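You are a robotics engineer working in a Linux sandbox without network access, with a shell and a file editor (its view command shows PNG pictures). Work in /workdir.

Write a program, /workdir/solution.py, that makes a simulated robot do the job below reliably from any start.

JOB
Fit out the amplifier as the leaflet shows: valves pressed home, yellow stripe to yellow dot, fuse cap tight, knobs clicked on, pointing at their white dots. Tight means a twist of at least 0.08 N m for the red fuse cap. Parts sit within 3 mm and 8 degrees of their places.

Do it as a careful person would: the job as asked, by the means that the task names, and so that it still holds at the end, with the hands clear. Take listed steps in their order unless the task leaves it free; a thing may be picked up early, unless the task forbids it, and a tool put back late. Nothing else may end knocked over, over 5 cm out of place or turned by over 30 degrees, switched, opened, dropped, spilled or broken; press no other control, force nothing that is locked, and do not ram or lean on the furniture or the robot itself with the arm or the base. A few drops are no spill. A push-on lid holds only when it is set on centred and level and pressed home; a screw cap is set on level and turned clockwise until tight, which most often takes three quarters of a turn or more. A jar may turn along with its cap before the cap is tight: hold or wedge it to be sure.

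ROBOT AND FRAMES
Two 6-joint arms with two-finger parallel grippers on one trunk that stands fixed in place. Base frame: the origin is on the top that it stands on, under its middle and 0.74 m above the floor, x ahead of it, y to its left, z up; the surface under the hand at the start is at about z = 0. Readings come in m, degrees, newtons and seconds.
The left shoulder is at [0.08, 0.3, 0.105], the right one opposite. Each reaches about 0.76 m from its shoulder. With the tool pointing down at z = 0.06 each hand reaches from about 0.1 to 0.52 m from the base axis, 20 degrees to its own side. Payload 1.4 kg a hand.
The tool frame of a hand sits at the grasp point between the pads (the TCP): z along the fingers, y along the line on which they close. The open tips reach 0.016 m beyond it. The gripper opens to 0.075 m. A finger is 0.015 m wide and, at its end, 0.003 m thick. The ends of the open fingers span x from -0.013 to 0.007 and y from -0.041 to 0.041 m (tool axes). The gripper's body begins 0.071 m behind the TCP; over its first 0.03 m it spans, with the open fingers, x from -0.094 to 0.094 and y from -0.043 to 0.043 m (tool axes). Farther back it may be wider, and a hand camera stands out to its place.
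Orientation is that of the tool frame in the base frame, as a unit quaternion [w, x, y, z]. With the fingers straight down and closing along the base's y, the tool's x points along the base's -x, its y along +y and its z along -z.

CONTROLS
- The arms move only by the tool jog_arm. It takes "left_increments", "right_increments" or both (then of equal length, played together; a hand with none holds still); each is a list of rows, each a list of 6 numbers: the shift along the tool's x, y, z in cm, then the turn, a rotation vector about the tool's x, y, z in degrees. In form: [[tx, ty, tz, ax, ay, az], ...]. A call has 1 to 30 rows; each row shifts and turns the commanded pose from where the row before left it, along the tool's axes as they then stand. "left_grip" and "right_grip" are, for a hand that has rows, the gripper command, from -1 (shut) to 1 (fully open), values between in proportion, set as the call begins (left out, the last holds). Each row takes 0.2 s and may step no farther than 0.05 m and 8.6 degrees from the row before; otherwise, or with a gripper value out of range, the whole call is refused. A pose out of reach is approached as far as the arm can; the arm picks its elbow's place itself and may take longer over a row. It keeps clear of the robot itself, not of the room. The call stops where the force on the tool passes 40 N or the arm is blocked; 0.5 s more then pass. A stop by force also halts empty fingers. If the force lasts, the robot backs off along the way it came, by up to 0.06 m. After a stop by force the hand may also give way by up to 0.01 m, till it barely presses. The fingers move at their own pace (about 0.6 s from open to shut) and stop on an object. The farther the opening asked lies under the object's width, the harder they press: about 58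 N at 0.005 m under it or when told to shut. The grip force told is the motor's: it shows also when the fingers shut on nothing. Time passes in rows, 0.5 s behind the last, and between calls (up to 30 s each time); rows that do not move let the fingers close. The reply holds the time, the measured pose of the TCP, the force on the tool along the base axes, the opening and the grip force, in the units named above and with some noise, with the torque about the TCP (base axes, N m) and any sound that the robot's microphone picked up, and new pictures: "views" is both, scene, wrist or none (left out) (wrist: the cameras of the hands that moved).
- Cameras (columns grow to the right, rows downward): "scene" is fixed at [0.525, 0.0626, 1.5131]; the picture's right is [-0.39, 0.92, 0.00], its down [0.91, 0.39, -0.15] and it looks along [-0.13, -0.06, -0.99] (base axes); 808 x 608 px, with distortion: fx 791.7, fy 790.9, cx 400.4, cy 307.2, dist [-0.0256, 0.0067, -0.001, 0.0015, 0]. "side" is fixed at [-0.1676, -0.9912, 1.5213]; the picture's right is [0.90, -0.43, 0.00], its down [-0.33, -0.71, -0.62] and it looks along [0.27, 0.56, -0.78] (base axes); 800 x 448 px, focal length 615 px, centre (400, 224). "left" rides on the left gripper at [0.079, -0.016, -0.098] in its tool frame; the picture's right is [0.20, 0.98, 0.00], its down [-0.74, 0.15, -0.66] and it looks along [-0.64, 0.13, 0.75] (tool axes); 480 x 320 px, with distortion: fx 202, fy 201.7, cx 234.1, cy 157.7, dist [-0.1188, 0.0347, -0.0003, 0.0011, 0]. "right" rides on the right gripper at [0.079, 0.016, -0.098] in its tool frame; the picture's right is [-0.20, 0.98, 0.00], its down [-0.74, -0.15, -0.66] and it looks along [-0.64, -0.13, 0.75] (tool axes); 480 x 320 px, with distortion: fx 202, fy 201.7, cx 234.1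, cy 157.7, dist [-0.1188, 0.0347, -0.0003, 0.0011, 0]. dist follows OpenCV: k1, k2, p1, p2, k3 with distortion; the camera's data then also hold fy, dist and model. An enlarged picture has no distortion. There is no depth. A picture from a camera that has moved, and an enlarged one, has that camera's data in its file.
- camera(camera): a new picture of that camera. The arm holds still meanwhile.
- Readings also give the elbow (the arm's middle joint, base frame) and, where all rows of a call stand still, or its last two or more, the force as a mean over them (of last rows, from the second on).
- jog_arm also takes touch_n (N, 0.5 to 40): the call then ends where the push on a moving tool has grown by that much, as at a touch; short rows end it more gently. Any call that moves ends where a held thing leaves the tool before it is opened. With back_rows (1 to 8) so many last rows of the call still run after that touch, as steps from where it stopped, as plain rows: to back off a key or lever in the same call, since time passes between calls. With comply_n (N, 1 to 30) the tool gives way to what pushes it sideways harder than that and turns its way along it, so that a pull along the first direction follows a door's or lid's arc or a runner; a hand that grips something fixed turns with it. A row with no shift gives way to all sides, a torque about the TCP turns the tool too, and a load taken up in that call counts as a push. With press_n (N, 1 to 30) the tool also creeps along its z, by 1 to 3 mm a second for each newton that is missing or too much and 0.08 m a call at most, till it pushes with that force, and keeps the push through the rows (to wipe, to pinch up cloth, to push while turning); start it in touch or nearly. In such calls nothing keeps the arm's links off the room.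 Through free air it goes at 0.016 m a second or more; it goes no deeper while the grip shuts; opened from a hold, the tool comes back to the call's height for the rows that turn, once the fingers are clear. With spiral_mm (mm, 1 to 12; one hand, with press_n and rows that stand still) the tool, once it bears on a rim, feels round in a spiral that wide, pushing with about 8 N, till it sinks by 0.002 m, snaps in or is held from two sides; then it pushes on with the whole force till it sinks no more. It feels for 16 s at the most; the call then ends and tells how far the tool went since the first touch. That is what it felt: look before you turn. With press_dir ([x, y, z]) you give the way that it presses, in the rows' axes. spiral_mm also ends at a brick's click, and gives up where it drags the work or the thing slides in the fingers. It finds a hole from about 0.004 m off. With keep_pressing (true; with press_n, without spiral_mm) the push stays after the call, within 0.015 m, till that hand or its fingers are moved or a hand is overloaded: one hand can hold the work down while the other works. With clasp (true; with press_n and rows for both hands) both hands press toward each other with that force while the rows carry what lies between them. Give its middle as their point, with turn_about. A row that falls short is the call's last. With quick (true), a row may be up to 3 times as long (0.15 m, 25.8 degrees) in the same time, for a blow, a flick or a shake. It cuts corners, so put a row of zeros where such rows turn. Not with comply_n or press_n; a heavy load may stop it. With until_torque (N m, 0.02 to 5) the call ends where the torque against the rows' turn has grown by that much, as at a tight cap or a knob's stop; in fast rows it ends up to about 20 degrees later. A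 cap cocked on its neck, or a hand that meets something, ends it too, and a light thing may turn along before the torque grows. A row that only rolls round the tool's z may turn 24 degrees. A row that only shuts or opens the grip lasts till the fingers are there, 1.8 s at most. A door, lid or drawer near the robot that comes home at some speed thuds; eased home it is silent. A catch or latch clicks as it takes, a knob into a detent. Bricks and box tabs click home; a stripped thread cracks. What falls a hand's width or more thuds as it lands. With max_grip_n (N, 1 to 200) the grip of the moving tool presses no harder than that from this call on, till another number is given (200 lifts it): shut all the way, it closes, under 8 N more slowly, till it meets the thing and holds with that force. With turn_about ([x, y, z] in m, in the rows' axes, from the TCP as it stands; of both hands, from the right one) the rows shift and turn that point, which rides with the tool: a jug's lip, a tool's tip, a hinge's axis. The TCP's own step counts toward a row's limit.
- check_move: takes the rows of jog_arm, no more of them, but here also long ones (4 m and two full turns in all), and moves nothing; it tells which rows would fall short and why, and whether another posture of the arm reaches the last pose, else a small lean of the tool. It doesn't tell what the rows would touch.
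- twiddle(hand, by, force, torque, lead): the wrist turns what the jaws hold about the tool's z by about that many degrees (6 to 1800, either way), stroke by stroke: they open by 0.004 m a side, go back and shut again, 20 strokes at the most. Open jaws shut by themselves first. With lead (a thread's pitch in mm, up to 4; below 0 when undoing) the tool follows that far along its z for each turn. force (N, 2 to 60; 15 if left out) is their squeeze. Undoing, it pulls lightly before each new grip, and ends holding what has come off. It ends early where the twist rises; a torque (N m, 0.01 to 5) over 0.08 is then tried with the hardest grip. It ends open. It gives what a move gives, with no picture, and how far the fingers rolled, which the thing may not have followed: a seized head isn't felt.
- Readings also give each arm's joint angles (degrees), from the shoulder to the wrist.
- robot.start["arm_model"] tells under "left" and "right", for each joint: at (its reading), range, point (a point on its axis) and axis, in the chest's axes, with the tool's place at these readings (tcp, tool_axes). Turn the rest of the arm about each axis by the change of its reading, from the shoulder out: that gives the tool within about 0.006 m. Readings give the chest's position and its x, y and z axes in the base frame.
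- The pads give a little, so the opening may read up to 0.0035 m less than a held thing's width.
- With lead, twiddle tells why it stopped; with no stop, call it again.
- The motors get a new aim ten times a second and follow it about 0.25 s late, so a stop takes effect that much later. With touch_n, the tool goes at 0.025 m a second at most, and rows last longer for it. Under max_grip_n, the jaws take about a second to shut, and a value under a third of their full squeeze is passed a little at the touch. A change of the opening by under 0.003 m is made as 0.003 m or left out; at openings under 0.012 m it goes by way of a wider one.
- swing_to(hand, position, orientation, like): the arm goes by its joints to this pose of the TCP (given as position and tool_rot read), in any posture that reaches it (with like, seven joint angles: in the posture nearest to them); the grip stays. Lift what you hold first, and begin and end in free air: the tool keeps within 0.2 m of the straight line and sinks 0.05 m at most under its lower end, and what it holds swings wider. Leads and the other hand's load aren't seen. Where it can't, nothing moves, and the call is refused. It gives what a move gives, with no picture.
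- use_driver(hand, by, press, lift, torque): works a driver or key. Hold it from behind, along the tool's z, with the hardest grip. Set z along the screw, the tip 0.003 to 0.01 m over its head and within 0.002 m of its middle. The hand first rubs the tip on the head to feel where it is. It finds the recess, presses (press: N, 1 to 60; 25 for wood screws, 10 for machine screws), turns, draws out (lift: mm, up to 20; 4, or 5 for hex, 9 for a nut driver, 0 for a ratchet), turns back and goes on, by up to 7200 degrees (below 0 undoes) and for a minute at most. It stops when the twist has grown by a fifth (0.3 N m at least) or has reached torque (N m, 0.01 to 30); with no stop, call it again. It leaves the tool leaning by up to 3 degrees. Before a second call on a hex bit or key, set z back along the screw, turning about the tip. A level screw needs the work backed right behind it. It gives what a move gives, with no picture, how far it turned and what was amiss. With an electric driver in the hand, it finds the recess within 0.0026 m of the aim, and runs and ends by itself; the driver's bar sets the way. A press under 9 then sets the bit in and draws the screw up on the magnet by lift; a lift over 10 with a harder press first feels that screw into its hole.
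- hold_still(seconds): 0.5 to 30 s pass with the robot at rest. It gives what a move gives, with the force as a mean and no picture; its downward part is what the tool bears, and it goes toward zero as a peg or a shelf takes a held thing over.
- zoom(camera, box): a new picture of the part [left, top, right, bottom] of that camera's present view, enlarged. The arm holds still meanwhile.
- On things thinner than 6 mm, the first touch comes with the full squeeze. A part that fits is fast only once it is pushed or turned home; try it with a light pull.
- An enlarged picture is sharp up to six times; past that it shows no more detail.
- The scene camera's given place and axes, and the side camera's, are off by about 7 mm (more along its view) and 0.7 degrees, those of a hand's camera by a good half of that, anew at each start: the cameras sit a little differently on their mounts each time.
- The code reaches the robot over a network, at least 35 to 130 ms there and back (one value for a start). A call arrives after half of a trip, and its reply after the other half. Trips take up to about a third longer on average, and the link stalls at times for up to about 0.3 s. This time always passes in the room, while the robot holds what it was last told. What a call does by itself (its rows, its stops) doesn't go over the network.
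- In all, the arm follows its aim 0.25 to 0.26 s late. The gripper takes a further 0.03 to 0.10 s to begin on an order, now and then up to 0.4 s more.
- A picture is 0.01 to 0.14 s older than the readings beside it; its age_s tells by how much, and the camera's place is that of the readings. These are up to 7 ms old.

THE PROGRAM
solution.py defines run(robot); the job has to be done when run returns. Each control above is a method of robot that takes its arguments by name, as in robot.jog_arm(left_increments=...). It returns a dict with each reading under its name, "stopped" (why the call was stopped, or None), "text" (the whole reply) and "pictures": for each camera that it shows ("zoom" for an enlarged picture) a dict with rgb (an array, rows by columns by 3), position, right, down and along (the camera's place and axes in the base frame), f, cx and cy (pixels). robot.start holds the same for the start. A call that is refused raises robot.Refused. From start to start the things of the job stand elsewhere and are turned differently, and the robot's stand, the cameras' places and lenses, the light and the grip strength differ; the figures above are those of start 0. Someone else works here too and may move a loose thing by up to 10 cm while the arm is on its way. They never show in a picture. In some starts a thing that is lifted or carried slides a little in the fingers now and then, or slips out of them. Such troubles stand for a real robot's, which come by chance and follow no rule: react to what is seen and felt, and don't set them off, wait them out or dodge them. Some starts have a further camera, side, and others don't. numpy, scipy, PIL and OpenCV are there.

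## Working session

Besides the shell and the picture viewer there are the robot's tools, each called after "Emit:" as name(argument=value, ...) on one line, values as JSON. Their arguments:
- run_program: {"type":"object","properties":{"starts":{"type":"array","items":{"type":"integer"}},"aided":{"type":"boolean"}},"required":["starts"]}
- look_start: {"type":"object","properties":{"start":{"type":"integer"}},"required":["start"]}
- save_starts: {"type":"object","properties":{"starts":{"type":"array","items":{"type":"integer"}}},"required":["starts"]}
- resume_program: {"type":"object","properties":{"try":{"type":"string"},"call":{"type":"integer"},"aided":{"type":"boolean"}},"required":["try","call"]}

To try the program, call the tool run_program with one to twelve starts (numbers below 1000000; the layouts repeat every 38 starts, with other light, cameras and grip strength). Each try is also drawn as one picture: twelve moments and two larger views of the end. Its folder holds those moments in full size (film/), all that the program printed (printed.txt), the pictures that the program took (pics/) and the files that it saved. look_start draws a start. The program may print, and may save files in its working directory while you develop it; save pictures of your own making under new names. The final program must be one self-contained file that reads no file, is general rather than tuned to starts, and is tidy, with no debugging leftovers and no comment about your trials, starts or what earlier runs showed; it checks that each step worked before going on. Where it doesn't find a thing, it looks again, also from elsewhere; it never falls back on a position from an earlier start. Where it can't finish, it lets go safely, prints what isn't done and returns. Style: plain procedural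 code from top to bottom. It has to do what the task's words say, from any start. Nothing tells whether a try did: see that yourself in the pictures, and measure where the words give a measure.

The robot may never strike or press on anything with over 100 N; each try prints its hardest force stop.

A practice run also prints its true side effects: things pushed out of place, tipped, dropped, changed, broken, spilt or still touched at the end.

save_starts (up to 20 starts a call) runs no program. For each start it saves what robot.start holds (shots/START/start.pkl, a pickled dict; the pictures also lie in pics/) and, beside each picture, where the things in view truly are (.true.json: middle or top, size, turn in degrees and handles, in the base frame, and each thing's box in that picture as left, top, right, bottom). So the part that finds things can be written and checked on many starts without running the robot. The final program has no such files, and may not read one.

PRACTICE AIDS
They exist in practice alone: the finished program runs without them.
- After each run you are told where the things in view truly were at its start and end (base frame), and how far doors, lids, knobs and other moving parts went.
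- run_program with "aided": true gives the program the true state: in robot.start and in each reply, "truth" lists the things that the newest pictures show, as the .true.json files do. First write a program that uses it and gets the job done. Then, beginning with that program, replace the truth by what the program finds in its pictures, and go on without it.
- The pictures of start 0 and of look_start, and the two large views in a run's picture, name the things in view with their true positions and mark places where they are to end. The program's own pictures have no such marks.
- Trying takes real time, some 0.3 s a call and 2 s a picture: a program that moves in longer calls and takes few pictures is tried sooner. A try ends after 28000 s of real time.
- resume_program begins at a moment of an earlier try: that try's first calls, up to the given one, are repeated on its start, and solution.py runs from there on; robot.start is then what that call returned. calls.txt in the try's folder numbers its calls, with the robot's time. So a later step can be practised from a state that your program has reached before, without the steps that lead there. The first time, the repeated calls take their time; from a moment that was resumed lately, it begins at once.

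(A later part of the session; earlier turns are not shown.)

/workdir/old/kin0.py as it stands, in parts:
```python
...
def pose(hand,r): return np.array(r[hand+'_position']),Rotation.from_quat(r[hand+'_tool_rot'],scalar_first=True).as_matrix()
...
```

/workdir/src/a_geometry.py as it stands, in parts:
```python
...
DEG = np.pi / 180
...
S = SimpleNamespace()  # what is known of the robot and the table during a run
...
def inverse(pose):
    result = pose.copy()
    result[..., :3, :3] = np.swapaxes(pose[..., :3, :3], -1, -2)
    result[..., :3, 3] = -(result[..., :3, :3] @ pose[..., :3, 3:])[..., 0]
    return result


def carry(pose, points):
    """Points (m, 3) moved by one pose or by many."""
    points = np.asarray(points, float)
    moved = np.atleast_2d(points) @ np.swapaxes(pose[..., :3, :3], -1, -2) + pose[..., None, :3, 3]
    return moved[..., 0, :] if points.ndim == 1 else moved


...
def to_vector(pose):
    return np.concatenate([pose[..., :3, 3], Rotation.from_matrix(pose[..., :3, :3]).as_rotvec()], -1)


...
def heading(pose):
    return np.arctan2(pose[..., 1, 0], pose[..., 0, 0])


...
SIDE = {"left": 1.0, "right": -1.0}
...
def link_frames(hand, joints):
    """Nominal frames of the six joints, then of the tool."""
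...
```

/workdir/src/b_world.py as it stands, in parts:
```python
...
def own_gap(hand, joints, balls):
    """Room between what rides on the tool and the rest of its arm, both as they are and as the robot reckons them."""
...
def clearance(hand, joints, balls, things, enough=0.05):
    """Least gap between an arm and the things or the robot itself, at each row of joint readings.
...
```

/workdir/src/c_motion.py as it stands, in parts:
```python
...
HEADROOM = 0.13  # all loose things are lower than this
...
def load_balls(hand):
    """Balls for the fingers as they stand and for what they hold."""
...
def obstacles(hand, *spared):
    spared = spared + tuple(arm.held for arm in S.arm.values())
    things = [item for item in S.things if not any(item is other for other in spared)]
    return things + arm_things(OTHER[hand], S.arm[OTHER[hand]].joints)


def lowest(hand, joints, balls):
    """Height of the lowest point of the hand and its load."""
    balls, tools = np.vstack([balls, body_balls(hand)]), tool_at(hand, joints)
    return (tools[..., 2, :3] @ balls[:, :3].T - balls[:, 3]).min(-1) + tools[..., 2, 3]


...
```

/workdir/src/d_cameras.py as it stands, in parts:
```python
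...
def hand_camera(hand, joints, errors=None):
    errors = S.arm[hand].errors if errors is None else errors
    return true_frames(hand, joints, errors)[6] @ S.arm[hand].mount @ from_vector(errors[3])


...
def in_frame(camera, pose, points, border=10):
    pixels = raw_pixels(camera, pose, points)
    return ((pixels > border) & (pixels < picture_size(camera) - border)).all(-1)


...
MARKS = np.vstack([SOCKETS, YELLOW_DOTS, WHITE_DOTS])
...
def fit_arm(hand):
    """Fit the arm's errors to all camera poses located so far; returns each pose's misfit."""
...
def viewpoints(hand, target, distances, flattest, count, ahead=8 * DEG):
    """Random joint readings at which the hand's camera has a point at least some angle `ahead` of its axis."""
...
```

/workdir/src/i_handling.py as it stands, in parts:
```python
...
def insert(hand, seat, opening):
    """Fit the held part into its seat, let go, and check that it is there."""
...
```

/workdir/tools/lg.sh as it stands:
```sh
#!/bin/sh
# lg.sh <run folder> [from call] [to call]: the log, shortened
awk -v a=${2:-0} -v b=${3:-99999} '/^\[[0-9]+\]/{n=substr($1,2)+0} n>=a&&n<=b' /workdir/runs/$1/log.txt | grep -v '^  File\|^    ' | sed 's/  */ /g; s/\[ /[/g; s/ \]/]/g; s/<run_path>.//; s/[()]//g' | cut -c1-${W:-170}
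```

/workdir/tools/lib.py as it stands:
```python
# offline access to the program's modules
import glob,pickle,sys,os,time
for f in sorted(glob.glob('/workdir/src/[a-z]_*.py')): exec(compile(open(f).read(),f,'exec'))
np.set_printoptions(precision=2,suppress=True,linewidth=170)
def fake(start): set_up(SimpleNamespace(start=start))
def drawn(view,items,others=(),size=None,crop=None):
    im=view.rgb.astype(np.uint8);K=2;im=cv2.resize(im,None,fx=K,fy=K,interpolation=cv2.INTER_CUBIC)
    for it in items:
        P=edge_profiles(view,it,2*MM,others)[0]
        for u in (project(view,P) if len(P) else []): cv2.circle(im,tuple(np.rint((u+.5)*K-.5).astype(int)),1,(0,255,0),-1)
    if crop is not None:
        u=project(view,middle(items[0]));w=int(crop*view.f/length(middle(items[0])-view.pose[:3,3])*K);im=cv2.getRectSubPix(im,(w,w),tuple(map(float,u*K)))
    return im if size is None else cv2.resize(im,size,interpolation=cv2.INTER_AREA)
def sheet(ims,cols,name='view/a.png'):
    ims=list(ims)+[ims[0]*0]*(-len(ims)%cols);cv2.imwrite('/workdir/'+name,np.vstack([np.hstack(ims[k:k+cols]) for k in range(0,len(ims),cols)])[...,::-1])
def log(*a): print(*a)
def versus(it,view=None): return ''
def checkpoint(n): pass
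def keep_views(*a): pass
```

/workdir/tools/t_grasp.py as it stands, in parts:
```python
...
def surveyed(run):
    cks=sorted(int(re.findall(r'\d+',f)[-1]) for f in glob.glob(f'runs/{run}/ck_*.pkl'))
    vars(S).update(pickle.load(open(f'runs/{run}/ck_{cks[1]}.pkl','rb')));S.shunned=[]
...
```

View /workdir/runs/042_start73/film.png

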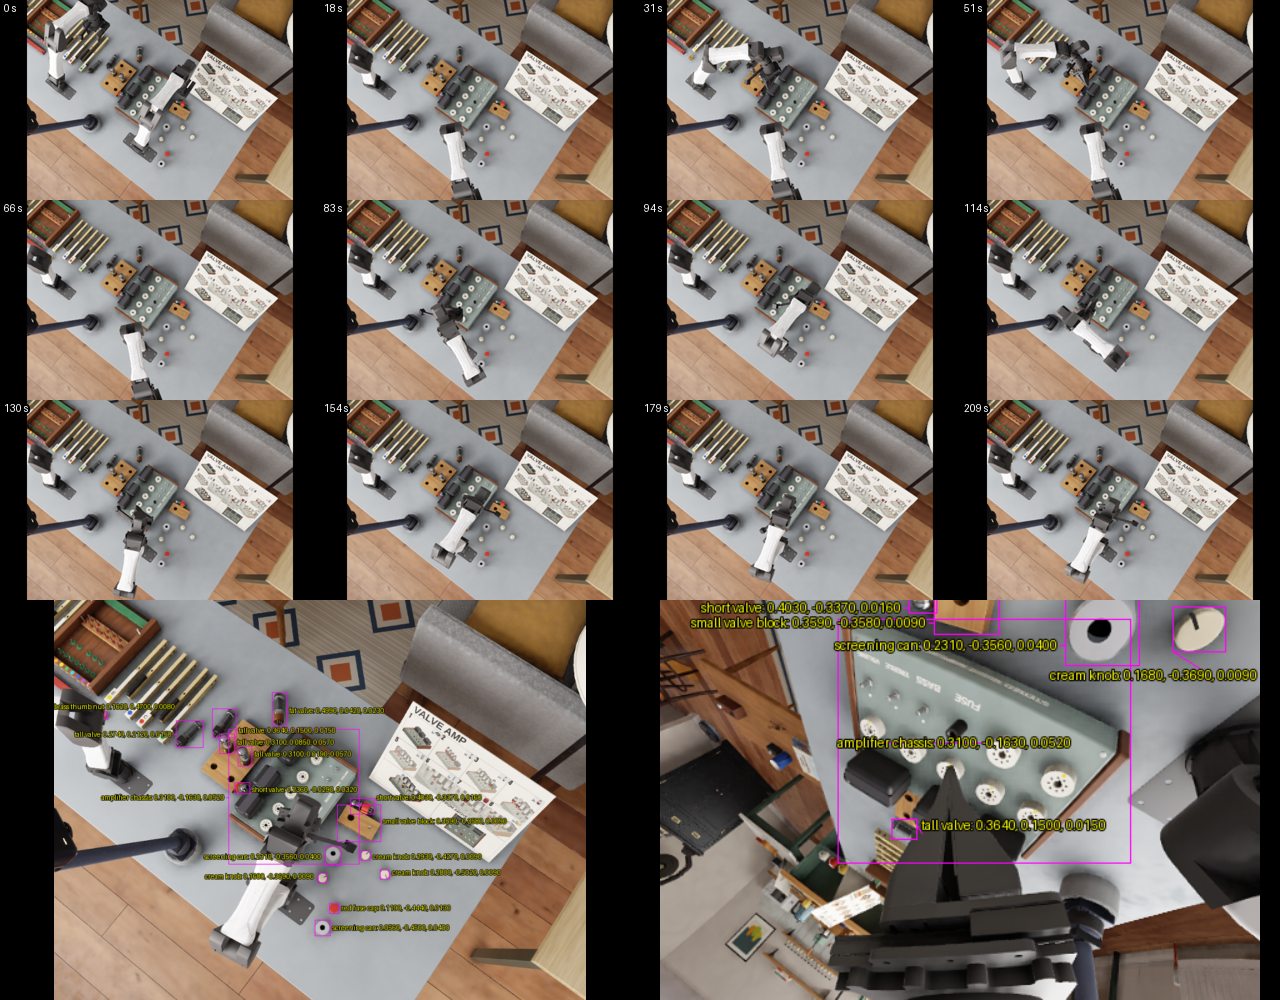

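```bash
cd /workdir; export OMP_NUM_THREADS=1 OPENBLAS_NUM_THREADS=1; cat > /tmp/a.py <<'E'
import sys; sys.path.insert(0,'tools')
from lib import *
import pickle
vars(S).update(pickle.load(open(f'runs/042_start73/ck_143.pkl','rb')))
for h in SIDE:
    a=S.arm[h];print(h,len(a.sightings));print(a.errors[0]/DEG,a.errors[1]/DEG,a.errors[2]*np.repeat([1000,1/DEG],3),a.errors[3]*np.repeat([1000,1/DEG],3))
    m=fit_arm(h);print(m)
    if h=='right':
      for (j,seen,c),mm in zip(a.sightings,m):
        print(np.round(j/DEG), (to_vector(inverse(seen)@hand_camera(h,j))*np.repeat([1000,1/DEG],3)).round(1), round(mm,1), (np.sqrt(np.diag(c))*np.repeat([1000,1/DEG],3)).round(1)[[0,2,3]])
E
python3 /tmp/a.py; ls runs/042_start73/pics | wc -l
```

```text
left 11
[ 0.14  0.11 -0.01  2.59 -2.12  0.69] [0.   0.03 0.06 0.24 0.53 0.5 ] [10.89 -1.86 -0.04  0.63 -0.89  0.02] [-0.24  0.72  4.41  0.07 -0.04 -0.02]
[0.82 1.66 1.06 0.6  1.38 0.97 1.19 4.07 1.4  1.29 1.24]
right 41
[ 0.49 -0.59 -0.84 -5.37 -2.2  -2.41] [ 0.    0.14  0.08 -0.19  0.42  0.5 ] [-29.38  -2.49  -0.11  -0.05  -0.19   0.05] [ 0.26 -0.62 -6.15 -0.1   0.01 -0.06]
[ 7.97  3.6   2.96 15.29 10.3  12.59  1.96  4.88  4.67  2.54 45.64 11.28  9.03  3.53  1.94  5.99  3.73  4.45  3.92  3.75  2.15  4.16  2.55  5.17  2.9   4.15 13.12  2.52
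  2.68  3.02  2.01  3.5   6.08  2.76  5.42  4.1   6.1   3.2   1.88  1.64  3.24]
[ -8. -38.  23.  81.  28. 108.] [ 0.3 -0.7 -0.1  0.3 -0.4 -0.5] 8.0 [1.4 0.5 0.3]
[-16.  -7.  22.  81.  39. 111.] [ 0.7 -0.5  1.  -0.1 -0.3 -0. ] 3.6 [1.  0.3 0.2]
[ 30. -13.  17.  76.  -4.  98.] [-0.7  0.4 -0.3  0.2  0.2  0.1] 3.0 [0.4 0.1 0.1]
[ 55. -47.  30.  76. -19. 107.] [-3.6 -0.2 -1.7  0.2  0.4 -1. ] 15.3 [0.4 0.2 0.1]
[ 20. -58.  39.  69.   0.  68.] [-0.7 -2.7 -0.2 -0.6 -0.1 -0.9] 10.3 [0.3 0.2 0.1]
[-14. -61.  52.  65.  38.  66.] [ 2.6  1.6  1.2 -0.3 -0.1  0.9] 12.6 [0.3 0.2 0.1]
[-33. -28.  42.  76.  48.  47.] [0.2 1.  0.  0.  0.  0. ] 2.0 [0.3 0.3 0.1]
[-1. -6. 15. 81. 24. 35.] [ 0.4 -0.1  0.4  0.4 -0.  -0.1] 4.9 [0.6 0.2 0.2]
[ 42. -31.  25.  73.  -9. -49.] [-0.6 -0.3 -0.8 -0.3 -0.2 -0.1] 4.7 [0.3 0.2 0.1]
[ 64.  -6.  21.  81. -33. -36.] [-0.2 -0.7 -0.7 -0.3 -0.   0.1] 2.5 [0.3 0.2 0.1]
[ 24. -65.  49.  66.   1. -99.] [-14.    6.3   3.    0.9   2.4  -3.8] 45.6 [0.5 0.3 0.1]
[  12.  -23.   20.   79.   16. -103.] [ 1.5 -0.7 -2.6  0.3 -0.6  0.5] 11.3 [0.5 0.2 0.1]
[  73.  -38.   40.   75.  -44. -111.] [ 4.4 -2.3 -0.2 -0.5 -0.8  0.8] 9.0 [1.4 0.4 0.1]
[ -3. -50.  35.  74.  30. 101.] [ 0.3 -0.1  0.   0.2 -0.1 -0.2] 3.5 [0.6 0.3 0.2]
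[ -3. -23.  30.  72.  26. 108.] [ 0.   0.3 -0.5  0.2 -0.   0.1] 1.9 [0.6 0.2 0.2]
[ 16. -61.  50.  61.   9. 105.] [-1.9 -2.4 -0.2 -0.5  0.4 -0.6] 6.0 [0.4 0.2 0.1]
[ 42. -51.  46.  61. -12. 106.] [-0.6 -1.2  0.4 -0.4  0.1 -0.1] 3.7 [0.3 0.2 0.1]
[ 43. -18.  19.  80. -17.  98.] [ 0.4  1.4  0.5  0.2 -0.   0.4] 4.5 [0.3 0.1 0.1]
[ 21. -33.  33.  68.   5.  67.] [ 0.   0.7 -0.1  0.   0.3  0.2] 3.9 [0.2 0.1 0.1]
[-3. -5. 15. 81. 23. 54.] [ 0.6  0.1  0.8  0.3 -0.2 -0. ] 3.7 [0.4 0.2 0.2]
[-26. -27.  39.  75.  52.  66.] [ 0.4  1.1 -0.5  0.1 -0.1  0.2] 2.1 [0.4 0.2 0.2]
[ 21. -31.  27.  77.   2. -53.] [-0.2  0.4 -0.2 -0.1  0.1 -0.3] 4.2 [0.3 0.2 0.1]
[ 40. -12.  17.  80. -13. -60.] [-0.2 -0.3 -0.1 -0.2 -0.1 -0.1] 2.5 [0.4 0.2 0.2]
[ 32. -50.  42.  68.  -3. -96.] [-1.5  1.6  0.5  0.6  0.5 -0.2] 5.2 [0.6 0.2 0.1]
[   3.  -18.   22.   80.   26. -106.] [ 0.3  0.5  0.7 -0.   0.2  0.1] 2.9 [0.4 0.2 0.1]
[  68.  -25.   38.   75.  -43. -103.] [ 2.7 -1.  -0.8 -0.3 -0.9  0.2] 4.1 [1.2 0.3 0.1]
[ 69. -48.  47.  74. -38. -55.] [ 1.1 -0.5 -0.   0.1  0.2  1.1] 13.1 [0.5 0.3 0.1]
[ -3. -40.  29.  77.  27. 104.] [ 1.1  0.1  0.6  0.1 -0.2 -0. ] 2.5 [0.8 0.3 0.2]
[-14. -13.  25.  80.  34.  92.] [ 0.3 -0.3  0.3  0.  -0.2 -0.1] 2.7 [0.5 0.3 0.2]
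[ 7. -7. 12. 81.  9. 67.] [ 0.1 -0.7  0.1  0.1  0.1 -0.1] 3.0 [0.3 0.2 0.2]
[ 11. -34.  26.  80.  15.  21.] [-0.4 -0.1 -0.2 -0.1  0.1 -0. ] 2.0 [0.4 0.2 0.1]
[-35. -23.  37.  80.  49.  32.] [ 0.5  0.6 -0.   0.  -0.3  0.2] 3.5 [0.3 0.3 0.1]
[-26. -56.  45.  74.  48. 109.] [ 2.6  3.  -1.6  0.6 -0.2  0.2] 6.1 [1.1 0.5 0.2]
[ 31. -49.  42.  66.  -7.  97.] [-0.5 -1.2 -0.2 -0.3  0.1 -0.2] 2.8 [0.3 0.2 0.1]
[ 49. -21.  20.  81. -19. 104.] [ 0.1  1.9 -0.   0.3  0.2  0.4] 5.4 [0.3 0.2 0.1]
[ 41. -23.  25.  77. -15. -38.] [-0.6 -0.7 -0.3 -0.2 -0.3  0.1] 4.1 [0.3 0.1 0.1]
[ 51. -52.  50.  63. -21. -85.] [-0.1  1.   0.4  0.3  0.2  0.4] 6.1 [0.6 0.2 0.1]
[  70.  -24.   37.   79.  -46. -110.] [ 3.  -1.1 -0.4 -0.3 -0.7  0.2] 3.2 [1.3 0.3 0.1]
[  43.   -6.   18.   81.  -22. -105.] [ 1.3 -0.7  0.1 -0.1 -0.3  0. ] 1.9 [0.9 0.2 0.2]
[ 20. -14.  18.  79.  14. -94.] [ 0.4 -0.3  0.  -0.1  0.   0.1] 1.6 [0.4 0.2 0.1]
[   5.  -36.   30.   75.   11. -106.] [-0.3  1.4 -0.3  0.2  0.  -0.2] 3.2 [0.5 0.2 0.1]
124
```

```bash
cd /workdir; export OMP_NUM_THREADS=1 OPENBLAS_NUM_THREADS=1; cat > /tmp/a.py <<'E'
import sys; sys.path.insert(0,'tools')
from lib import *
import pickle,re
def radial(h,j):
    f=link_frames(h,j); return carry(inverse(f[0]),f[4][:3,3])[0]
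vars(S).update(pickle.load(open(f'runs/042_start73/ck_143.pkl','rb')))
a=S.arm['right'];allS=list(a.sightings)
for lim in (0,0.08,0.12,0.15):
    a.sightings=[s for s in allS if radial('right',s[0])>lim];m=fit_arm('right')
    print(lim,len(m),np.median(m).round(1),a.errors[0]/DEG,a.errors[1]/DEG,a.errors[2]*np.repeat([1000,1/DEG],3))
    print('  ',sorted((round(radial('right',s[0])*1000),round(float(x),1)) for s,x in zip(a.sightings,m)))
rows=[]
for run in glob.glob('runs/04[02]_start*')+glob.glob('runs/036_start*'):
    cks=sorted(int(re.findall(r'\d+',f)[-1]) for f in glob.glob(f'{run}/ck_*.pkl'))
    if not cks or '042_start73' in run: continue
    vars(S).update(pickle.load(open(f'{run}/ck_{cks[0]}.pkl','rb')))
    s=run[5:]
    for h in SIDE:
        m=fit_arm(h);rows+=[(radial(h,x[0]),y) for x,y in zip(S.arm[h].sightings,m)]
        s+=' %s n%d med %.1f max %.1f x%.0f J4 %.1f'%(h[0],len(m),np.median(m),m.max(),S.arm[h].errors[2,0]*1000,S.arm[h].errors[0,3]/DEG)
    print(s)
rows=np.array(rows)
for lo,hi in zip((0,.04,.06,.08,.1,.13,.16,.2,.3),(.04,.06,.08,.1,.13,.16,.2,.3,1)):
    k=rows[(rows[:,0]>lo)&(rows[:,0]<=hi),1]
    if len(k): print(lo,hi,len(k),np.percentile(k,[50,90,100]))
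E
python3 /tmp/a.py
```

```text
0 41 3.7 [ 0.49 -0.59 -0.84 -5.37 -2.2  -2.41] [ 0.    0.14  0.08 -0.19  0.42  0.5 ] [-29.38  -2.49  -0.11  -0.05  -0.19   0.05]
   [(47, 45.6), (57, 10.3), (64, 6.1), (64, 12.6), (67, 6.0), (77, 3.5), (82, 15.3), (90, 5.2), (90, 6.1), (91, 13.1), (93, 2.8), (95, 3.7), (107, 2.5), (109, 8.0), (122, 9.0), (128, 3.2), (130, 2.0), (147, 2.0), (147, 4.2), (150, 3.9), (150, 4.7), (156, 2.1), (162, 3.2), (163, 4.1), (164, 3.5), (176, 4.1), (176, 11.3), (179, 1.9), (184, 5.4), (195, 2.9), (195, 4.5), (210, 2.7), (214, 1.6), (219, 2.5), (222, 3.0), (234, 3.6), (238, 2.5), (240, 1.9), (242, 3.0), (244, 4.9), (247, 3.7)]
0.08 35 3.4 [ 0.43 -0.45 -0.48 -5.65 -2.15 -2.48] [-0.    0.15  0.07 -0.02  0.76  0.5 ] [-29.6   -2.49   1.65  -0.02  -0.4    0.05]
   [(82, 16.2), (90, 5.6), (90, 5.8), (91, 12.2), (93, 3.8), (95, 5.0), (107, 2.8), (109, 7.8), (122, 8.3), (128, 3.4), (130, 2.1), (147, 2.4), (147, 4.6), (150, 3.4), (150, 4.7), (156, 2.7), (162, 2.9), (163, 3.6), (164, 3.2), (176, 3.9), (176, 11.2), (179, 2.0), (184, 4.5), (195, 2.6), (195, 3.7), (210, 2.3), (214, 1.2), (219, 2.8), (222, 2.4), (234, 3.2), (238, 2.1), (240, 1.9), (242, 2.9), (244, 4.5), (247, 3.5)]
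0.12 27 2.3 [ 0.33 -0.03 -0.27 -5.89 -2.07 -2.6 ] [0.   0.09 0.07 0.31 1.09 0.5 ] [-29.67  -2.11   2.57  -0.03  -0.66   0.04]
   [(122, 8.5), (128, 2.0), (130, 1.8), (147, 2.7), (147, 4.2), (150, 0.9), (150, 3.1), (156, 2.9), (162, 2.7), (163, 2.6), (164, 3.2), (176, 2.8), (176, 11.2), (179, 1.4), (184, 2.3), (195, 2.1), (195, 2.2), (210, 1.7), (214, 0.9), (219, 3.2), (222, 2.3), (234, 1.3), (238, 1.9), (240, 1.9), (242, 2.8), (244, 3.5), (247, 1.8)]
0.15 22 2.4 [ 0.34 -0.16 -0.33 -5.82 -2.04 -2.59] [-0.    0.06  0.07  0.23  0.63  0.5 ] [-29.49  -2.28   1.72  -0.21  -0.44   0.04]
   [(150, 1.6), (150, 2.7), (156, 2.6), (162, 3.6), (163, 2.8), (164, 3.0), (176, 2.6), (176, 10.9), (179, 1.0), (184, 1.7), (195, 2.1), (195, 2.6), (210, 1.4), (214, 1.1), (219, 2.8), (222, 2.3), (234, 0.7), (238, 1.8), (240, 1.7), (242, 2.7), (244, 3.4), (247, 1.3)]
042_start48 l n13 med 1.4 max 2.6 x15 J4 3.5 r n14 med 1.7 max 3.6 x2 J4 1.0
040_start48 l n13 med 1.6 max 4.0 x16 J4 3.1 r n14 med 2.0 max 3.4 x2 J4 0.8
042_start56 l n14 med 1.9 max 5.1 x-13 J4 2.2 r n14 med 1.8 max 3.6 x-11 J4 1.7
040_start60 l n14 med 1.5 max 2.6 x-14 J4 -2.3 r n14 med 1.5 max 3.3 x7 J4 2.9
042_start69 l n14 med 1.7 max 2.3 x22 J4 -0.2 r n14 med 1.8 max 3.5 x21 J4 0.4
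042_start43 l n14 med 1.7 max 2.9 x1 J4 2.0 r n14 med 1.5 max 3.0 x-4 J4 1.8
042_start50 l n14 med 1.5 max 3.7 x9 J4 -2.6 r n14 med 2.2 max 3.9 x32 J4 2.8
040_start68 l n14 med 1.8 max 3.0 x-2 J4 0.4 r n14 med 1.4 max 2.9 x-3 J4 0.8
040_start51 l n14 med 2.3 max 3.9 x11 J4 0.6 r n14 med 1.2 max 2.5 x25 J4 4.1
042_start51 l n14 med 1.6 max 3.3 x11 J4 0.6 r n14 med 2.7 max 4.2 x23 J4 4.4
040_start42 l n14 med 1.7 max 3.0 x-8 J4 1.4 r n14 med 1.9 max 2.9 x-4 J4 1.2
040_start67 l n14 med 1.5 max 2.7 x-3 J4 -2.5 r n14 med 1.5 max 2.4 x10 J4 0.4
042_start53 l n14 med 1.6 max 2.6 x-9 J4 0.2 r n14 med 2.1 max 3.3 x-7 J4 1.7
040_start69 l n13 med 1.4 max 2.7 x23 J4 -0.1 r n14 med 1.9 max 3.0 x21 J4 0.3
040_start43 l n14 med 1.7 max 2.6 x1 J4 1.9 r n14 med 1.6 max 3.3 x-3 J4 2.0
040_start73 l n12 med 1.3 max 4.1 x10 J4 2.6 r n14 med 1.3 max 2.6 x-29 J4 -5.6
042_start54 l n13 med 1.8 max 3.7 x-15 J4 -3.2 r n14 med 1.6 max 4.1 x10 J4 3.1
040_start40 l n14 med 1.8 max 3.1 x2 J4 2.1 r n14 med 1.3 max 3.2 x-16 J4 -2.5
042_start60 l n14 med 1.6 max 2.2 x-14 J4 -2.3 r n14 med 2.1 max 2.9 x7 J4 2.6
040_start47 l n14 med 1.5 max 2.7 x1 J4 -1.5 r n14 med 1.4 max 2.7 x-13 J4 -3.4
042_start67 l n14 med 1.4 max 2.5 x-3 J4 -3.0 r n14 med 1.2 max 3.9 x9 J4 0.4
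042_start52 l n14 med 1.4 max 2.8 x-29 J4 -3.3 r n14 med 1.9 max 3.0 x-8 J4 -0.2
036_start58 l n13 med 2.4 max 3.2 x-17 J4 -5.7 r n14 med 1.7 max 3.4 x1 J4 1.0
036_start59 l n14 med 1.3 max 2.8 x9 J4 1.2 r n14 med 2.1 max 2.5 x1 J4 -0.1
036_start61 l n12 med 1.8 max 3.6 x-5 J4 -2.2 r n13 med 1.2 max 2.2 x14 J4 1.7
036_start55 l n14 med 1.7 max 2.8 x-10 J4 0.2 r n14 med 1.8 max 4.4 x-1 J4 2.4
036_start57 l n14 med 1.3 max 2.7 x-5 J4 -0.8 r n14 med 1.3 max 4.1 x-17 J4 -3.5
036_start60 l n14 med 1.6 max 2.9 x-14 J4 -2.2 r n14 med 1.9 max 3.3 x7 J4 2.7
036_start56 l n14 med 1.5 max 3.1 x-12 J4 1.7 r n14 med 1.3 max 4.5 x-10 J4 1.9
036_start50 l n14 med 1.5 max 2.9 x8 J4 -2.5 r n14 med 2.0 max 34.4 x33 J4 2.9
036_start53 l n14 med 1.6 max 3.2 x-10 J4 0.1 r n14 med 1.8 max 2.9 x-8 J4 1.3
036_start52 l n14 med 1.6 max 3.7 x-30 J4 -3.4 r n13 med 1.3 max 2.4 x-8 J4 0.0
036_start51 l n14 med 1.8 max 3.2 x11 J4 0.5 r n14 med 1.7 max 3.0 x25 J4 4.1
036_start54 l n13 med 1.7 max 2.4 x-13 J4 -3.1 r n14 med 1.7 max 3.2 x11 J4 3.2
0.04 0.06 1 [5.11 5.11 5.11]
0.06 0.08 2 [3.45 3.48 3.48]
0.08 0.1 1 [4.17 4.17 4.17]
0.1 0.13 7 [2.87 3.72 3.74]
0.13 0.16 19 [1.52 2.87 3.51]
0.16 0.2 32 [1.56 2.28 2.83]
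0.2 0.3 413 [1.64 2.59 3.97]
0.3 1 465 [ 1.7   2.87 34.4 ]
```

```bash
cd /workdir; export OMP_NUM_THREADS=1 OPENBLAS_NUM_THREADS=1; cat > /tmp/a.py <<'E'
import sys; sys.path.insert(0,'tools')
from lib import *
import pickle,re
def radial(h,j):
    f=link_frames(h,j); return (inverse(f[0])@f[4])[...,0,3]
for run in ('runs/040_start73','runs/042_start73'):
    cks=sorted(int(re.findall(r'\d+',f)[-1]) for f in glob.glob(f'{run}/ck_*.pkl'))
    vars(S).update(pickle.load(open(f'{run}/ck_{cks[0]}.pkl','rb')))
    print(run,[ (t.kind,(t.pose[:3,3]*1000).round(),round(heading(t.pose)/DEG)) for t in S.things])
    hand='right';m=fit_arm(hand)
    for (j,seen,c),mm in list(zip(S.arm[hand].sightings,m))[:14]: print(np.round(j/DEG),round(radial(hand,j)*1000),round(mm,1))
    S.arm[hand].opening=0;S.arm[hand].asked=0
    marks, balls = carry(S.chassis.pose, MARKS), load_balls(hand)
    c = viewpoints(hand, marks.mean(0), (0.2, 0.33), 50 * DEG, 12000)
    A=clearance(hand, c, balls, obstacles(hand)) > 0.045;B=lowest(hand, c, balls) > HEADROOM + 0.02;C=in_frame(hand, hand_camera(hand, c), marks, 20).all(1);O=own_gap(hand,c,balls)>.045
    print(len(c),A.sum(),O.sum(),B.sum(),C.sum(),(A&B&C).sum(),np.percentile(radial(hand,c[A&B&C]),[0,10,50,90,100]),np.percentile(radial(hand,c[B&C]),[0,10,50,90,100]))
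E
python3 /tmp/a.py; grep resync runs/040_start73/log.txt | head -20
```

```text
runs/040_start73 [('chassis', array([ 306., -170.,    0.]), 1), ('leaflet', array([ 480., -528.,    0.]), -90)]
[  8. -16.  12.  82.  19.  93.] 205 1.5
[-9. -2. 18. 81. 29. 74.] 254 0.7
[ -9. -15.  28.  73.  31.  76.] 208 0.7
[-16.  -6.  22.  80.  38. 111.] 235 2.1
[ 30. -13.  17.  76.  -4.  97.] 222 1.9
[-1. -6. 16. 80. 24. 36.] 245 1.1
[-10. -15.  20.  80.  29.  35.] 209 0.7
[-23. -16.  29.  78.  38.  40.] 200 1.1
[ 35.  -9.  12.  82.  -7. -34.] 235 2.3
[ 49. -10.  14.  79. -14. -62.] 233 2.2
[ 65. -11.  28.  79. -37. -79.] 213 1.0
[  59.   -5.   21.   81.  -34. -102.] 240 2.5
[  41.  -15.   16.   81.  -18. -111.] 206 2.6
[ 64.  -6.  21.  81. -33. -36.] 238 1.1
936 672 786 279 635 204 [0.04 0.1  0.16 0.22 0.26] [0.04 0.09 0.16 0.22 0.26]
runs/042_start73 [('chassis', array([ 306., -170.,    0.]), 1), ('leaflet', array([ 480., -528.,    0.]), -90)]
[ -8. -38.  23.  81.  28. 108.] 109 8.0
[-16.  -7.  22.  81.  39. 111.] 234 3.6
[ 30. -13.  17.  76.  -4.  98.] 222 3.0
[ 55. -47.  30.  76. -19. 107.] 82 15.3
[ 20. -58.  39.  69.   0.  68.] 57 10.3
[-14. -61.  52.  65.  38.  66.] 64 12.6
[-33. -28.  42.  76.  48.  47.] 147 2.0
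[-1. -6. 15. 81. 24. 35.] 244 4.9
[ 42. -31.  25.  73.  -9. -49.] 150 4.7
[ 64.  -6.  21.  81. -33. -36.] 238 2.5
[ 24. -65.  49.  66.   1. -99.] 47 45.6
[  12.  -23.   20.   79.   16. -103.] 176 11.3
[  73.  -38.   40.   75.  -44. -111.] 122 9.0
[ -3. -50.  35.  74.  30. 101.] 77 3.5
935 657 777 281 652 214 [0.04 0.11 0.17 0.22 0.25] [0.03 0.09 0.16 0.22 0.25]
[7]   resync left [ 0.2  0.4 -0.8  0.6 -0.4  0.2] [ 0.1  0.2 -0.3  0.2 -0.2  0.1]
[10]   resync left [ 0.2  0.7 -1.   1.  -0.2  0.5] [ 0.1  0.7 -0.9  0.8 -0.2  0.5]
[13]   resync left [-0.2  0.3 -1.3  0.8  0.2 -0.2] [-0.2  0.4 -1.2  0.8  0.2 -0. ]
[18]   resync left [ 0.4 -0.9  0.5  0.3  0.1  0.2] [-0.  -0.3 -0.   0.4  0.2  0.1]
[35]   resync left [-0.1 -1.   2.4 -1.  -0.   0.2] [-0.  -0.8  0.5 -0.4 -0.1  0.2]
[43]   resync right [-0.2 -0.2  0.9 -0.8  0.2  0.1] [-0.2 -0.1  0.2 -0.3  0.2  0. ]
[141]   resync left [-0.2  0.2 -0.7  0.9  0.1 -0.2] [-0.   0.2 -0.4  0.4  0.1 -0.1]
[146]   resync left [-0.   0.9 -0.8  0.1  0.   0.1] [-0.   0.3 -0.3  0.   0.1  0.1]
[151]   resync right [ 0.7  0.1  0.2 -1.   0.2  1.2] [ 0.1 -0.1  0.3 -0.3  0.2  0.2]
[156]   resync right [-1.3 -0.7  0.6 -0.7  0.5 -1.4] [-0.1 -0.3  0.3 -0.3  0.3 -0.3]
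[167]   resync right [ 0.   0.1  0.1 -0.9 -0.2  0.6] [-0.1 -0.1  0.  -0.3 -0.1  0.5]
[172]   resync left [-0.1 -0.7  1.7 -1.3  0.2 -0.4] [-0.1 -0.6  0.9 -0.9  0.3 -0.3]
[196]   resync right [ 0.4  0.6 -1.3  0.6 -0.2  0.2] [ 0.   0.1 -0.4  0.2 -0.  -0.1]
[208]   resync right [-0.5  0.3 -0.5  0.5  0.4 -0.8] [-0.1  0.3 -0.3  0.3  0.5 -0.6]
```

```bash
cd /workdir; tools/brief.sh 042_start50 | tail -42 | cut -c1-250; echo; tools/brief.sh 042_start54 | tail -32 | cut -c1-250
```

```text
 scan:s-kn i:ta2.63e i:ta2.64e i:ta2.52u i:fa1.60e i:ta1.66e i:sh1.73e i:ca1.64u i:ca1.62u i:kn1.66e i:sh2.56e i:kn1.64e i:ca1.65u i:fu1.60u scan:s- i:kn1.62e
176 tall l c2.4 L0e g45/38 t223 r.70 h.71 >z66 g44 h.72 hhanged >z66 g44 h.71 f-0.9 T1 s9 k11:3.6 s9 OK.67 dz-0.7 sp0.
216 tall l c6.8 L92e g56/38 t291 r.67 h.71 >z18 g57 h.62 b.28 T1 i:ta1.65r
249 tall l c2.3 L0r g45/38 t340 r.63 h.70 >z18 g42 h.51 b.34 T1 i:ta1.69e
273 tall l c2.2 L0e g45/38 t374 r.68 h.74 >z66 g43 h.70 f-1. T6 s9 s9 OK.66 dz-0.3 sp-0.
312 tall l c5.9 L91e g56/55 t452 r.65 h.63 >z18 g56 h.62 b.34 T1 i:ta1.63r
339 tall l c1.1 L0r g32/38 t498 r.69 h.70 >z66 g30 h.62 f-0.7 T1 s9 s9 OK.71 dz0.6 sp0.
379 tall l c5.8 L92u g67/66 t558 r.69 h.72 >z18 g67 h.75 b.21 T1 i:ta2.65e
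405 tall l c0.4 L0e g20/38 t605 r.70 h.74 >z66 g17 h.73 f0.1 T1 s9 k18:3.4 s9 OK.70 dz-0.4 sp-0.
443 fat l c0.4 L0e g20/56 t662 r.55 h.58 >z66 g18 h.58 f-0.7 T1 s9 s9 OK.58 dz1.5 sp-0.
480 short l c2.2 L0e g45/38 t715 r.73 h.68 >z66 g45 h.66 f-1.1 T1 s9 s9 OK.68 dz-0.1 sp-0.
521 short r c9.1 L95e g120/9 t782 r.64 h.70 >z21.2 L97 g120 h.72 i:sh2.62e
549 short l c6.3 L95e g56/41 t847 r.61 h.63 >z18 g57 h.58 b.65 T1 i:sh1.69e
578 short l c1.1 L0e g32/38 t894 r.70 h.71 >z66 g33 h.71 f-1.1 T2 s9 s9 OK.70 dz-0.1 sp0.
620 can l c2.5 L0u g45/52 t960 r.62 h.59 >z52 g43 h.58 T13 T1 OK.64 dz-0.1
673 can l c2.2 L0u g45/52 t1048 r.68 h.48 >z52 g44 h.60 T2 T1 OK.60 dz-0.6
713 fuse r c4.3 L0u g45/31 t1098 r.57 h.33 >z56 g45 h.27/.47SLID hhanged >z4 g18 h.68 b.53 T15 T1 T1 T1 T1
   763 SETBACK the fuse does not go down scan:s- >z4 g17 h.67 b.49 T1
783 fuse r c5.6 L0u g56/30 t1250 r.37
   798 shut at 0.00
   799 SETBACK the fingers did not close on the fuse scan:s- i:fu3.38u
813 fuse r c5.6 L0u g56/30 t1288 r.15
   816 SETBACK the fuse is not where it was scan:s- i:fu3.34u scan:s- i:fu3.34u scan:l-fu scan:r- i:fu3.36u scan:r-fu scan:s- i:fu1.56u
937 fuse r c5.6 L0u g56/30 t1517 r.37
   948 shut at 0.00
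   949 SETBACK the fingers did not close on the fuse scan:s- i:fu1.51u
957 fuse r c5.6 L0u g56/30 t1546 r.27
   960 SETBACK the fuse is not where it was
   960 GAVE UP the fuse is not where it was
   961 END t 1556.50 cpu 125.72 rss 473 {'jog_arm': 683, 1267, 'zoom': 262, 161, 'swing_to': 16, 9}

 scan:s- i:ta2.49u i:ta2.69e i:ta2.66e i:ta1.62e i:sh1.72e i:fa2.57r i:kn1.61e i:ca1.73u i:sh1.69e i:kn1.63e i:ca1.60u i:fu1.63u i:kn1.68e i:ca1.73u
146 tall l c0.4 L0e g20/38 t208 r.71 h.73 >z66 g18 h.66 f-0.2 T1 s9 s9 OK.72 dz1.1 sp0.
187 DRAG tall left cost 30.6 at [22.3 43.4 0.7] [18.4 15.4 0.] [0. -0. -1.] 24.00 r.70
   191 SETBACK the tall valve is not where it was scan:s- i:ta3.59r
208 tall l c5.8 L93r g67/54 t317 r.73 h.76 >z18 g68 h.69 b.21 T1 i:ta1.67e
236 tall l c0.4 L0e g20/66 t382 r.69 h.68 >z66 g18 h.71 f-0.5 T1 s9 s9 OK.74 dz-1.3 sp-0.
270 tall l c7.6 L92e g90/38 t434 r.70 h.70 >z19.1 L92 g90 h.72 i:ta2.66r
301 tall l c4.9 L92r g67/54 t502 r.75 h.77 >z18 g68 h.75 b.49 T1 i:ta1.65e
331 tall l c0.2 L0e g10/52 t563 r.69 h.69 >z66 g9 h.73 f-0.4 T1 s9 s9 OK.74 dz-0.4 sp0.
371 tall l c8.5 L91e g120/50 t618 r.72 h.75 >z19.1 L92 g120 h.75 i:ta2.59e
405 tall l c5.2 L92e g56/55 t688 r.74 h.74 >z18 g59 h.64 b.32 T1 i:ta1.67e
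437 tall l c0.1 L0e g10/52 t747 r.65 h.73 >z66 g9 h.72 f-0.9 T1 s9 s9 OK.73 dz1.4 sp0.
476 fat l c6.2 L97r g67/60 t801 r.62 h.64 >z18 g66 h.57 b.57 T1 i:fa1.53r
509 fat l c0.6 L0r g20/56 t852 r.56 h.59 >z18 g19 h.58 b.34 T1 i:fa1.54e
537 fat l c0.1 L0e g10/56 t889 r.56 h.56 >z66 g9 h.59 f-0.7 T1 s9 s9 OK.53 dz2. sp0.
577 short r c3.1 L0e g45/38 t945 r.61 h.60 >z66 g43 h.57 f-1.8 T5 s9 s9 OK.75 dz1.8 sp0.
624 short l c0.2 L0e g10/38 t1042 r.70 h.76 >z66 g10 h.74 f-0.4 T1 s9 s9 OK.74 dz1.1 sp-0.
669 can l c0.9 L0u g20/52 t1110 r.70 h.73 >z52 g19 h.71 T3 OK.69 dz0.4
711 can r c2.2 L0u g45/52 t1160 r.69 h.65 >z52 g42 h.70 T3 OK.74 dz0.7
753 fuse r c2.1 L0u g20/32 t1220 r.76 h.35/.58SLID >z56 g20 h.51 T1 OK.57 dz-4.2 i:fu1.57u
   784 again [-0.2 -5.2 -5.3 0. -0. 165.]
   784 SETBACK the fuse is not in its seat scan:s- i:fu1.60u
   792 SETBACK no fuse can be reached scan:s-
   798 SETBACK no fuse can be reached scan:s-
   803 SETBACK no fuse can be reached scan:s-
   808 SETBACK no fuse can be reached
   808 GAVE UP no fuse can be reached
   808 END t 1291.60 cpu 187.36 rss 362 {'jog_arm': 598, 1029, 'zoom': 192, 130, 'swing_to': 18, 11}
```

```bash
cd /workdir; W=200 tools/lg.sh 042_start54 753 790; W=170 tools/lg.sh 042_start50 713 800 | grep -v ' tap ' ; cat tools/ov.py; grep -h 'hold' runs/04*/log.txt runs/036*/log.txt | grep -c SLID
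```

```text
[753] seated 0.74 [-0. -0.6 0.7 0. 0. 0.] False | err [0. 0.5 0.2] lean 0/0
[753] === leg fuse right cost 2.1 at [42.5 -21.7 2.] lean 0 unseen tilt 20 h 32 open 20 t 1220
[758] reach fuse right 0.76 [-1.4 -0.6 0.] | err [-1.3 -0.6 0.] lean 0/0
[768] hold 0.35 0.58 apart 27.0 SLID moved [27. -0.7 -5.2] [0.1 39.8 -0.1] w 5.3 | err [-8.8 10.8 11.] lean 40/0
[768] put fuse [310.9 124.1 56.] lean 0 tilt 20
[770] hold 0.51 0.52 apart 2.3 moved [-0.1 -0. 0.1] [-0.2 -0.2 0.1] w 5.3 | err [0.1 -14. -0.8] lean 0/40
[775] tap 18 [0. 0.] [-2.6 -3.3 3.] [-0.6, -0.9, -0.9]
[776] sink 0 3 [-0.3 1.9 1.4] [1.0, 1.6, 4.9] 
[780] seated 0.57 [-0.6 0.4 -4.2 -0. -0. 0.] False | err [16.4 -12.5 8.8] lean 0/90
[784] inspect fuse 1 [0.56] 0.57 unseen 0 | err [18.2 -7.1 7.7] lean 0/90
[784] again [-0.2 -5.2 -5.3 0. -0. 165.]
[784] SETBACK the fuse is not in its seat
[790] scan scene fu71 missing []
[713] seated 0.60 [0.4 0.1 -0.6 0. -0. 0.] False | err [-0.7 0.5 -1.1] lean 0/0
[713] === leg fuse right cost 4.3 at [46.9 -31.6 2.] lean 0 unseen tilt 45 h 31 open 20 t 1098
[718] reach fuse right 0.57 [-0.9 -0.7 -0.] | err [-0.8 -2.6 -0.] lean 0/0
[727] hold 0.33 0.48 apart 20.9 moved [-0.1 0.4 -0.1] [-0.2 0.3 -0.1] w 5.4 | err [-1.2 -3.3 -1.1] lean 1/0
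[727] put fuse [492.9 98.4 56.] lean 0 tilt 45
[730] hold 0.27 0.47 apart 20.6 SLID moved [18.4 -0.5 6.2] [0.1 27.3 -0.] w 5.4 | err [4.4 0.7 4.4] lean 27/1
[730] hold changed
[730] put fuse [468.4 -312. 4.] lean 0 tilt 18
[733] hold 0.68 0.70 apart 2.0 moved [1.2 -0.9 0.5] [1.2 1.1 0.3] w 5.4 | err [-3.7 7.5 2.] lean 1/28
[734] block 0.53 0.87 [-1.2 -1.7 -0.] | err [-1. -0.1 -0.] lean 0/0
[754] sink 6 8 [0. -2.3 9.4] [-0.1, 0.4, 8.0] 
[756] sink 6 8 [-0.2 -1.3 8.8] [-1.1, 1.7, 7.7] 
[758] sink 6 8 [-0.2 -2.9 8.] [0.0, 1.8, 5.9] 
[760] sink 6 8 [0. -2. 8.] [1.4, 1.6, 7.7] 
[762] sink 6 8 [-0.1 -2.6 7.4] [-0.6, 1.4, 7.2] 
[763] sink 0 2.50 [0.4 -0.5 8.7] [-0.8, -0.6, 5.8] 
[763] SETBACK the fuse does not go down
[770] scan scene missing []
[770] put fuse [467.2 -313.7 4.] lean 0 tilt 17
[772] hold 0.67 0.67 apart 0.5 moved [2.2 -0.5 1.2] [0.7 1.6 0.2] w 5.1 | err [-4.9 -10.7 -1.7] lean 0/49
[773] block 0.49 0.88 [-0.6 0.5 0.] | err [-1.5 0.3 -0.] lean 0/0
[779] sink 6 8 [-0.2 0.6 6.1] [0.5, -0.5, 8.1] 
[780] sink 0 2.50 [-0. -0.7 6.9] [0.8, -0.8, 4.7] 
[783] === leg fuse right cost 5.6 at [46.7 -31.2 2.] lean 0 unseen tilt 56 h 30 open 20 t 1250
[786] reach fuse right 0.37 [0.9 5.1 0.] | err [-1.5 -3.1 -1.] lean 0/90
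[798] shut at 0.00
[799] SETBACK the fingers did not close on the fuse
# ov.py <run folder> calls...: draw the fits that were saved at these calls
exec(open('/workdir/tools/lib.py').read());ims=[]
for c in sys.argv[2:]:
    v,kind,pose,others,_=pickle.load(open(f'runs/{sys.argv[1]}/v/{c}.pkl','rb'))
    im=drawn(v,[thing(kind,pose)],[thing(*o) for o in others],(450,300));cv2.putText(im,c+' '+kind,(3,15),0,.5,(255,255,0),2);ims.append(im)
sheet(ims,min(4,len(ims)))
5
```

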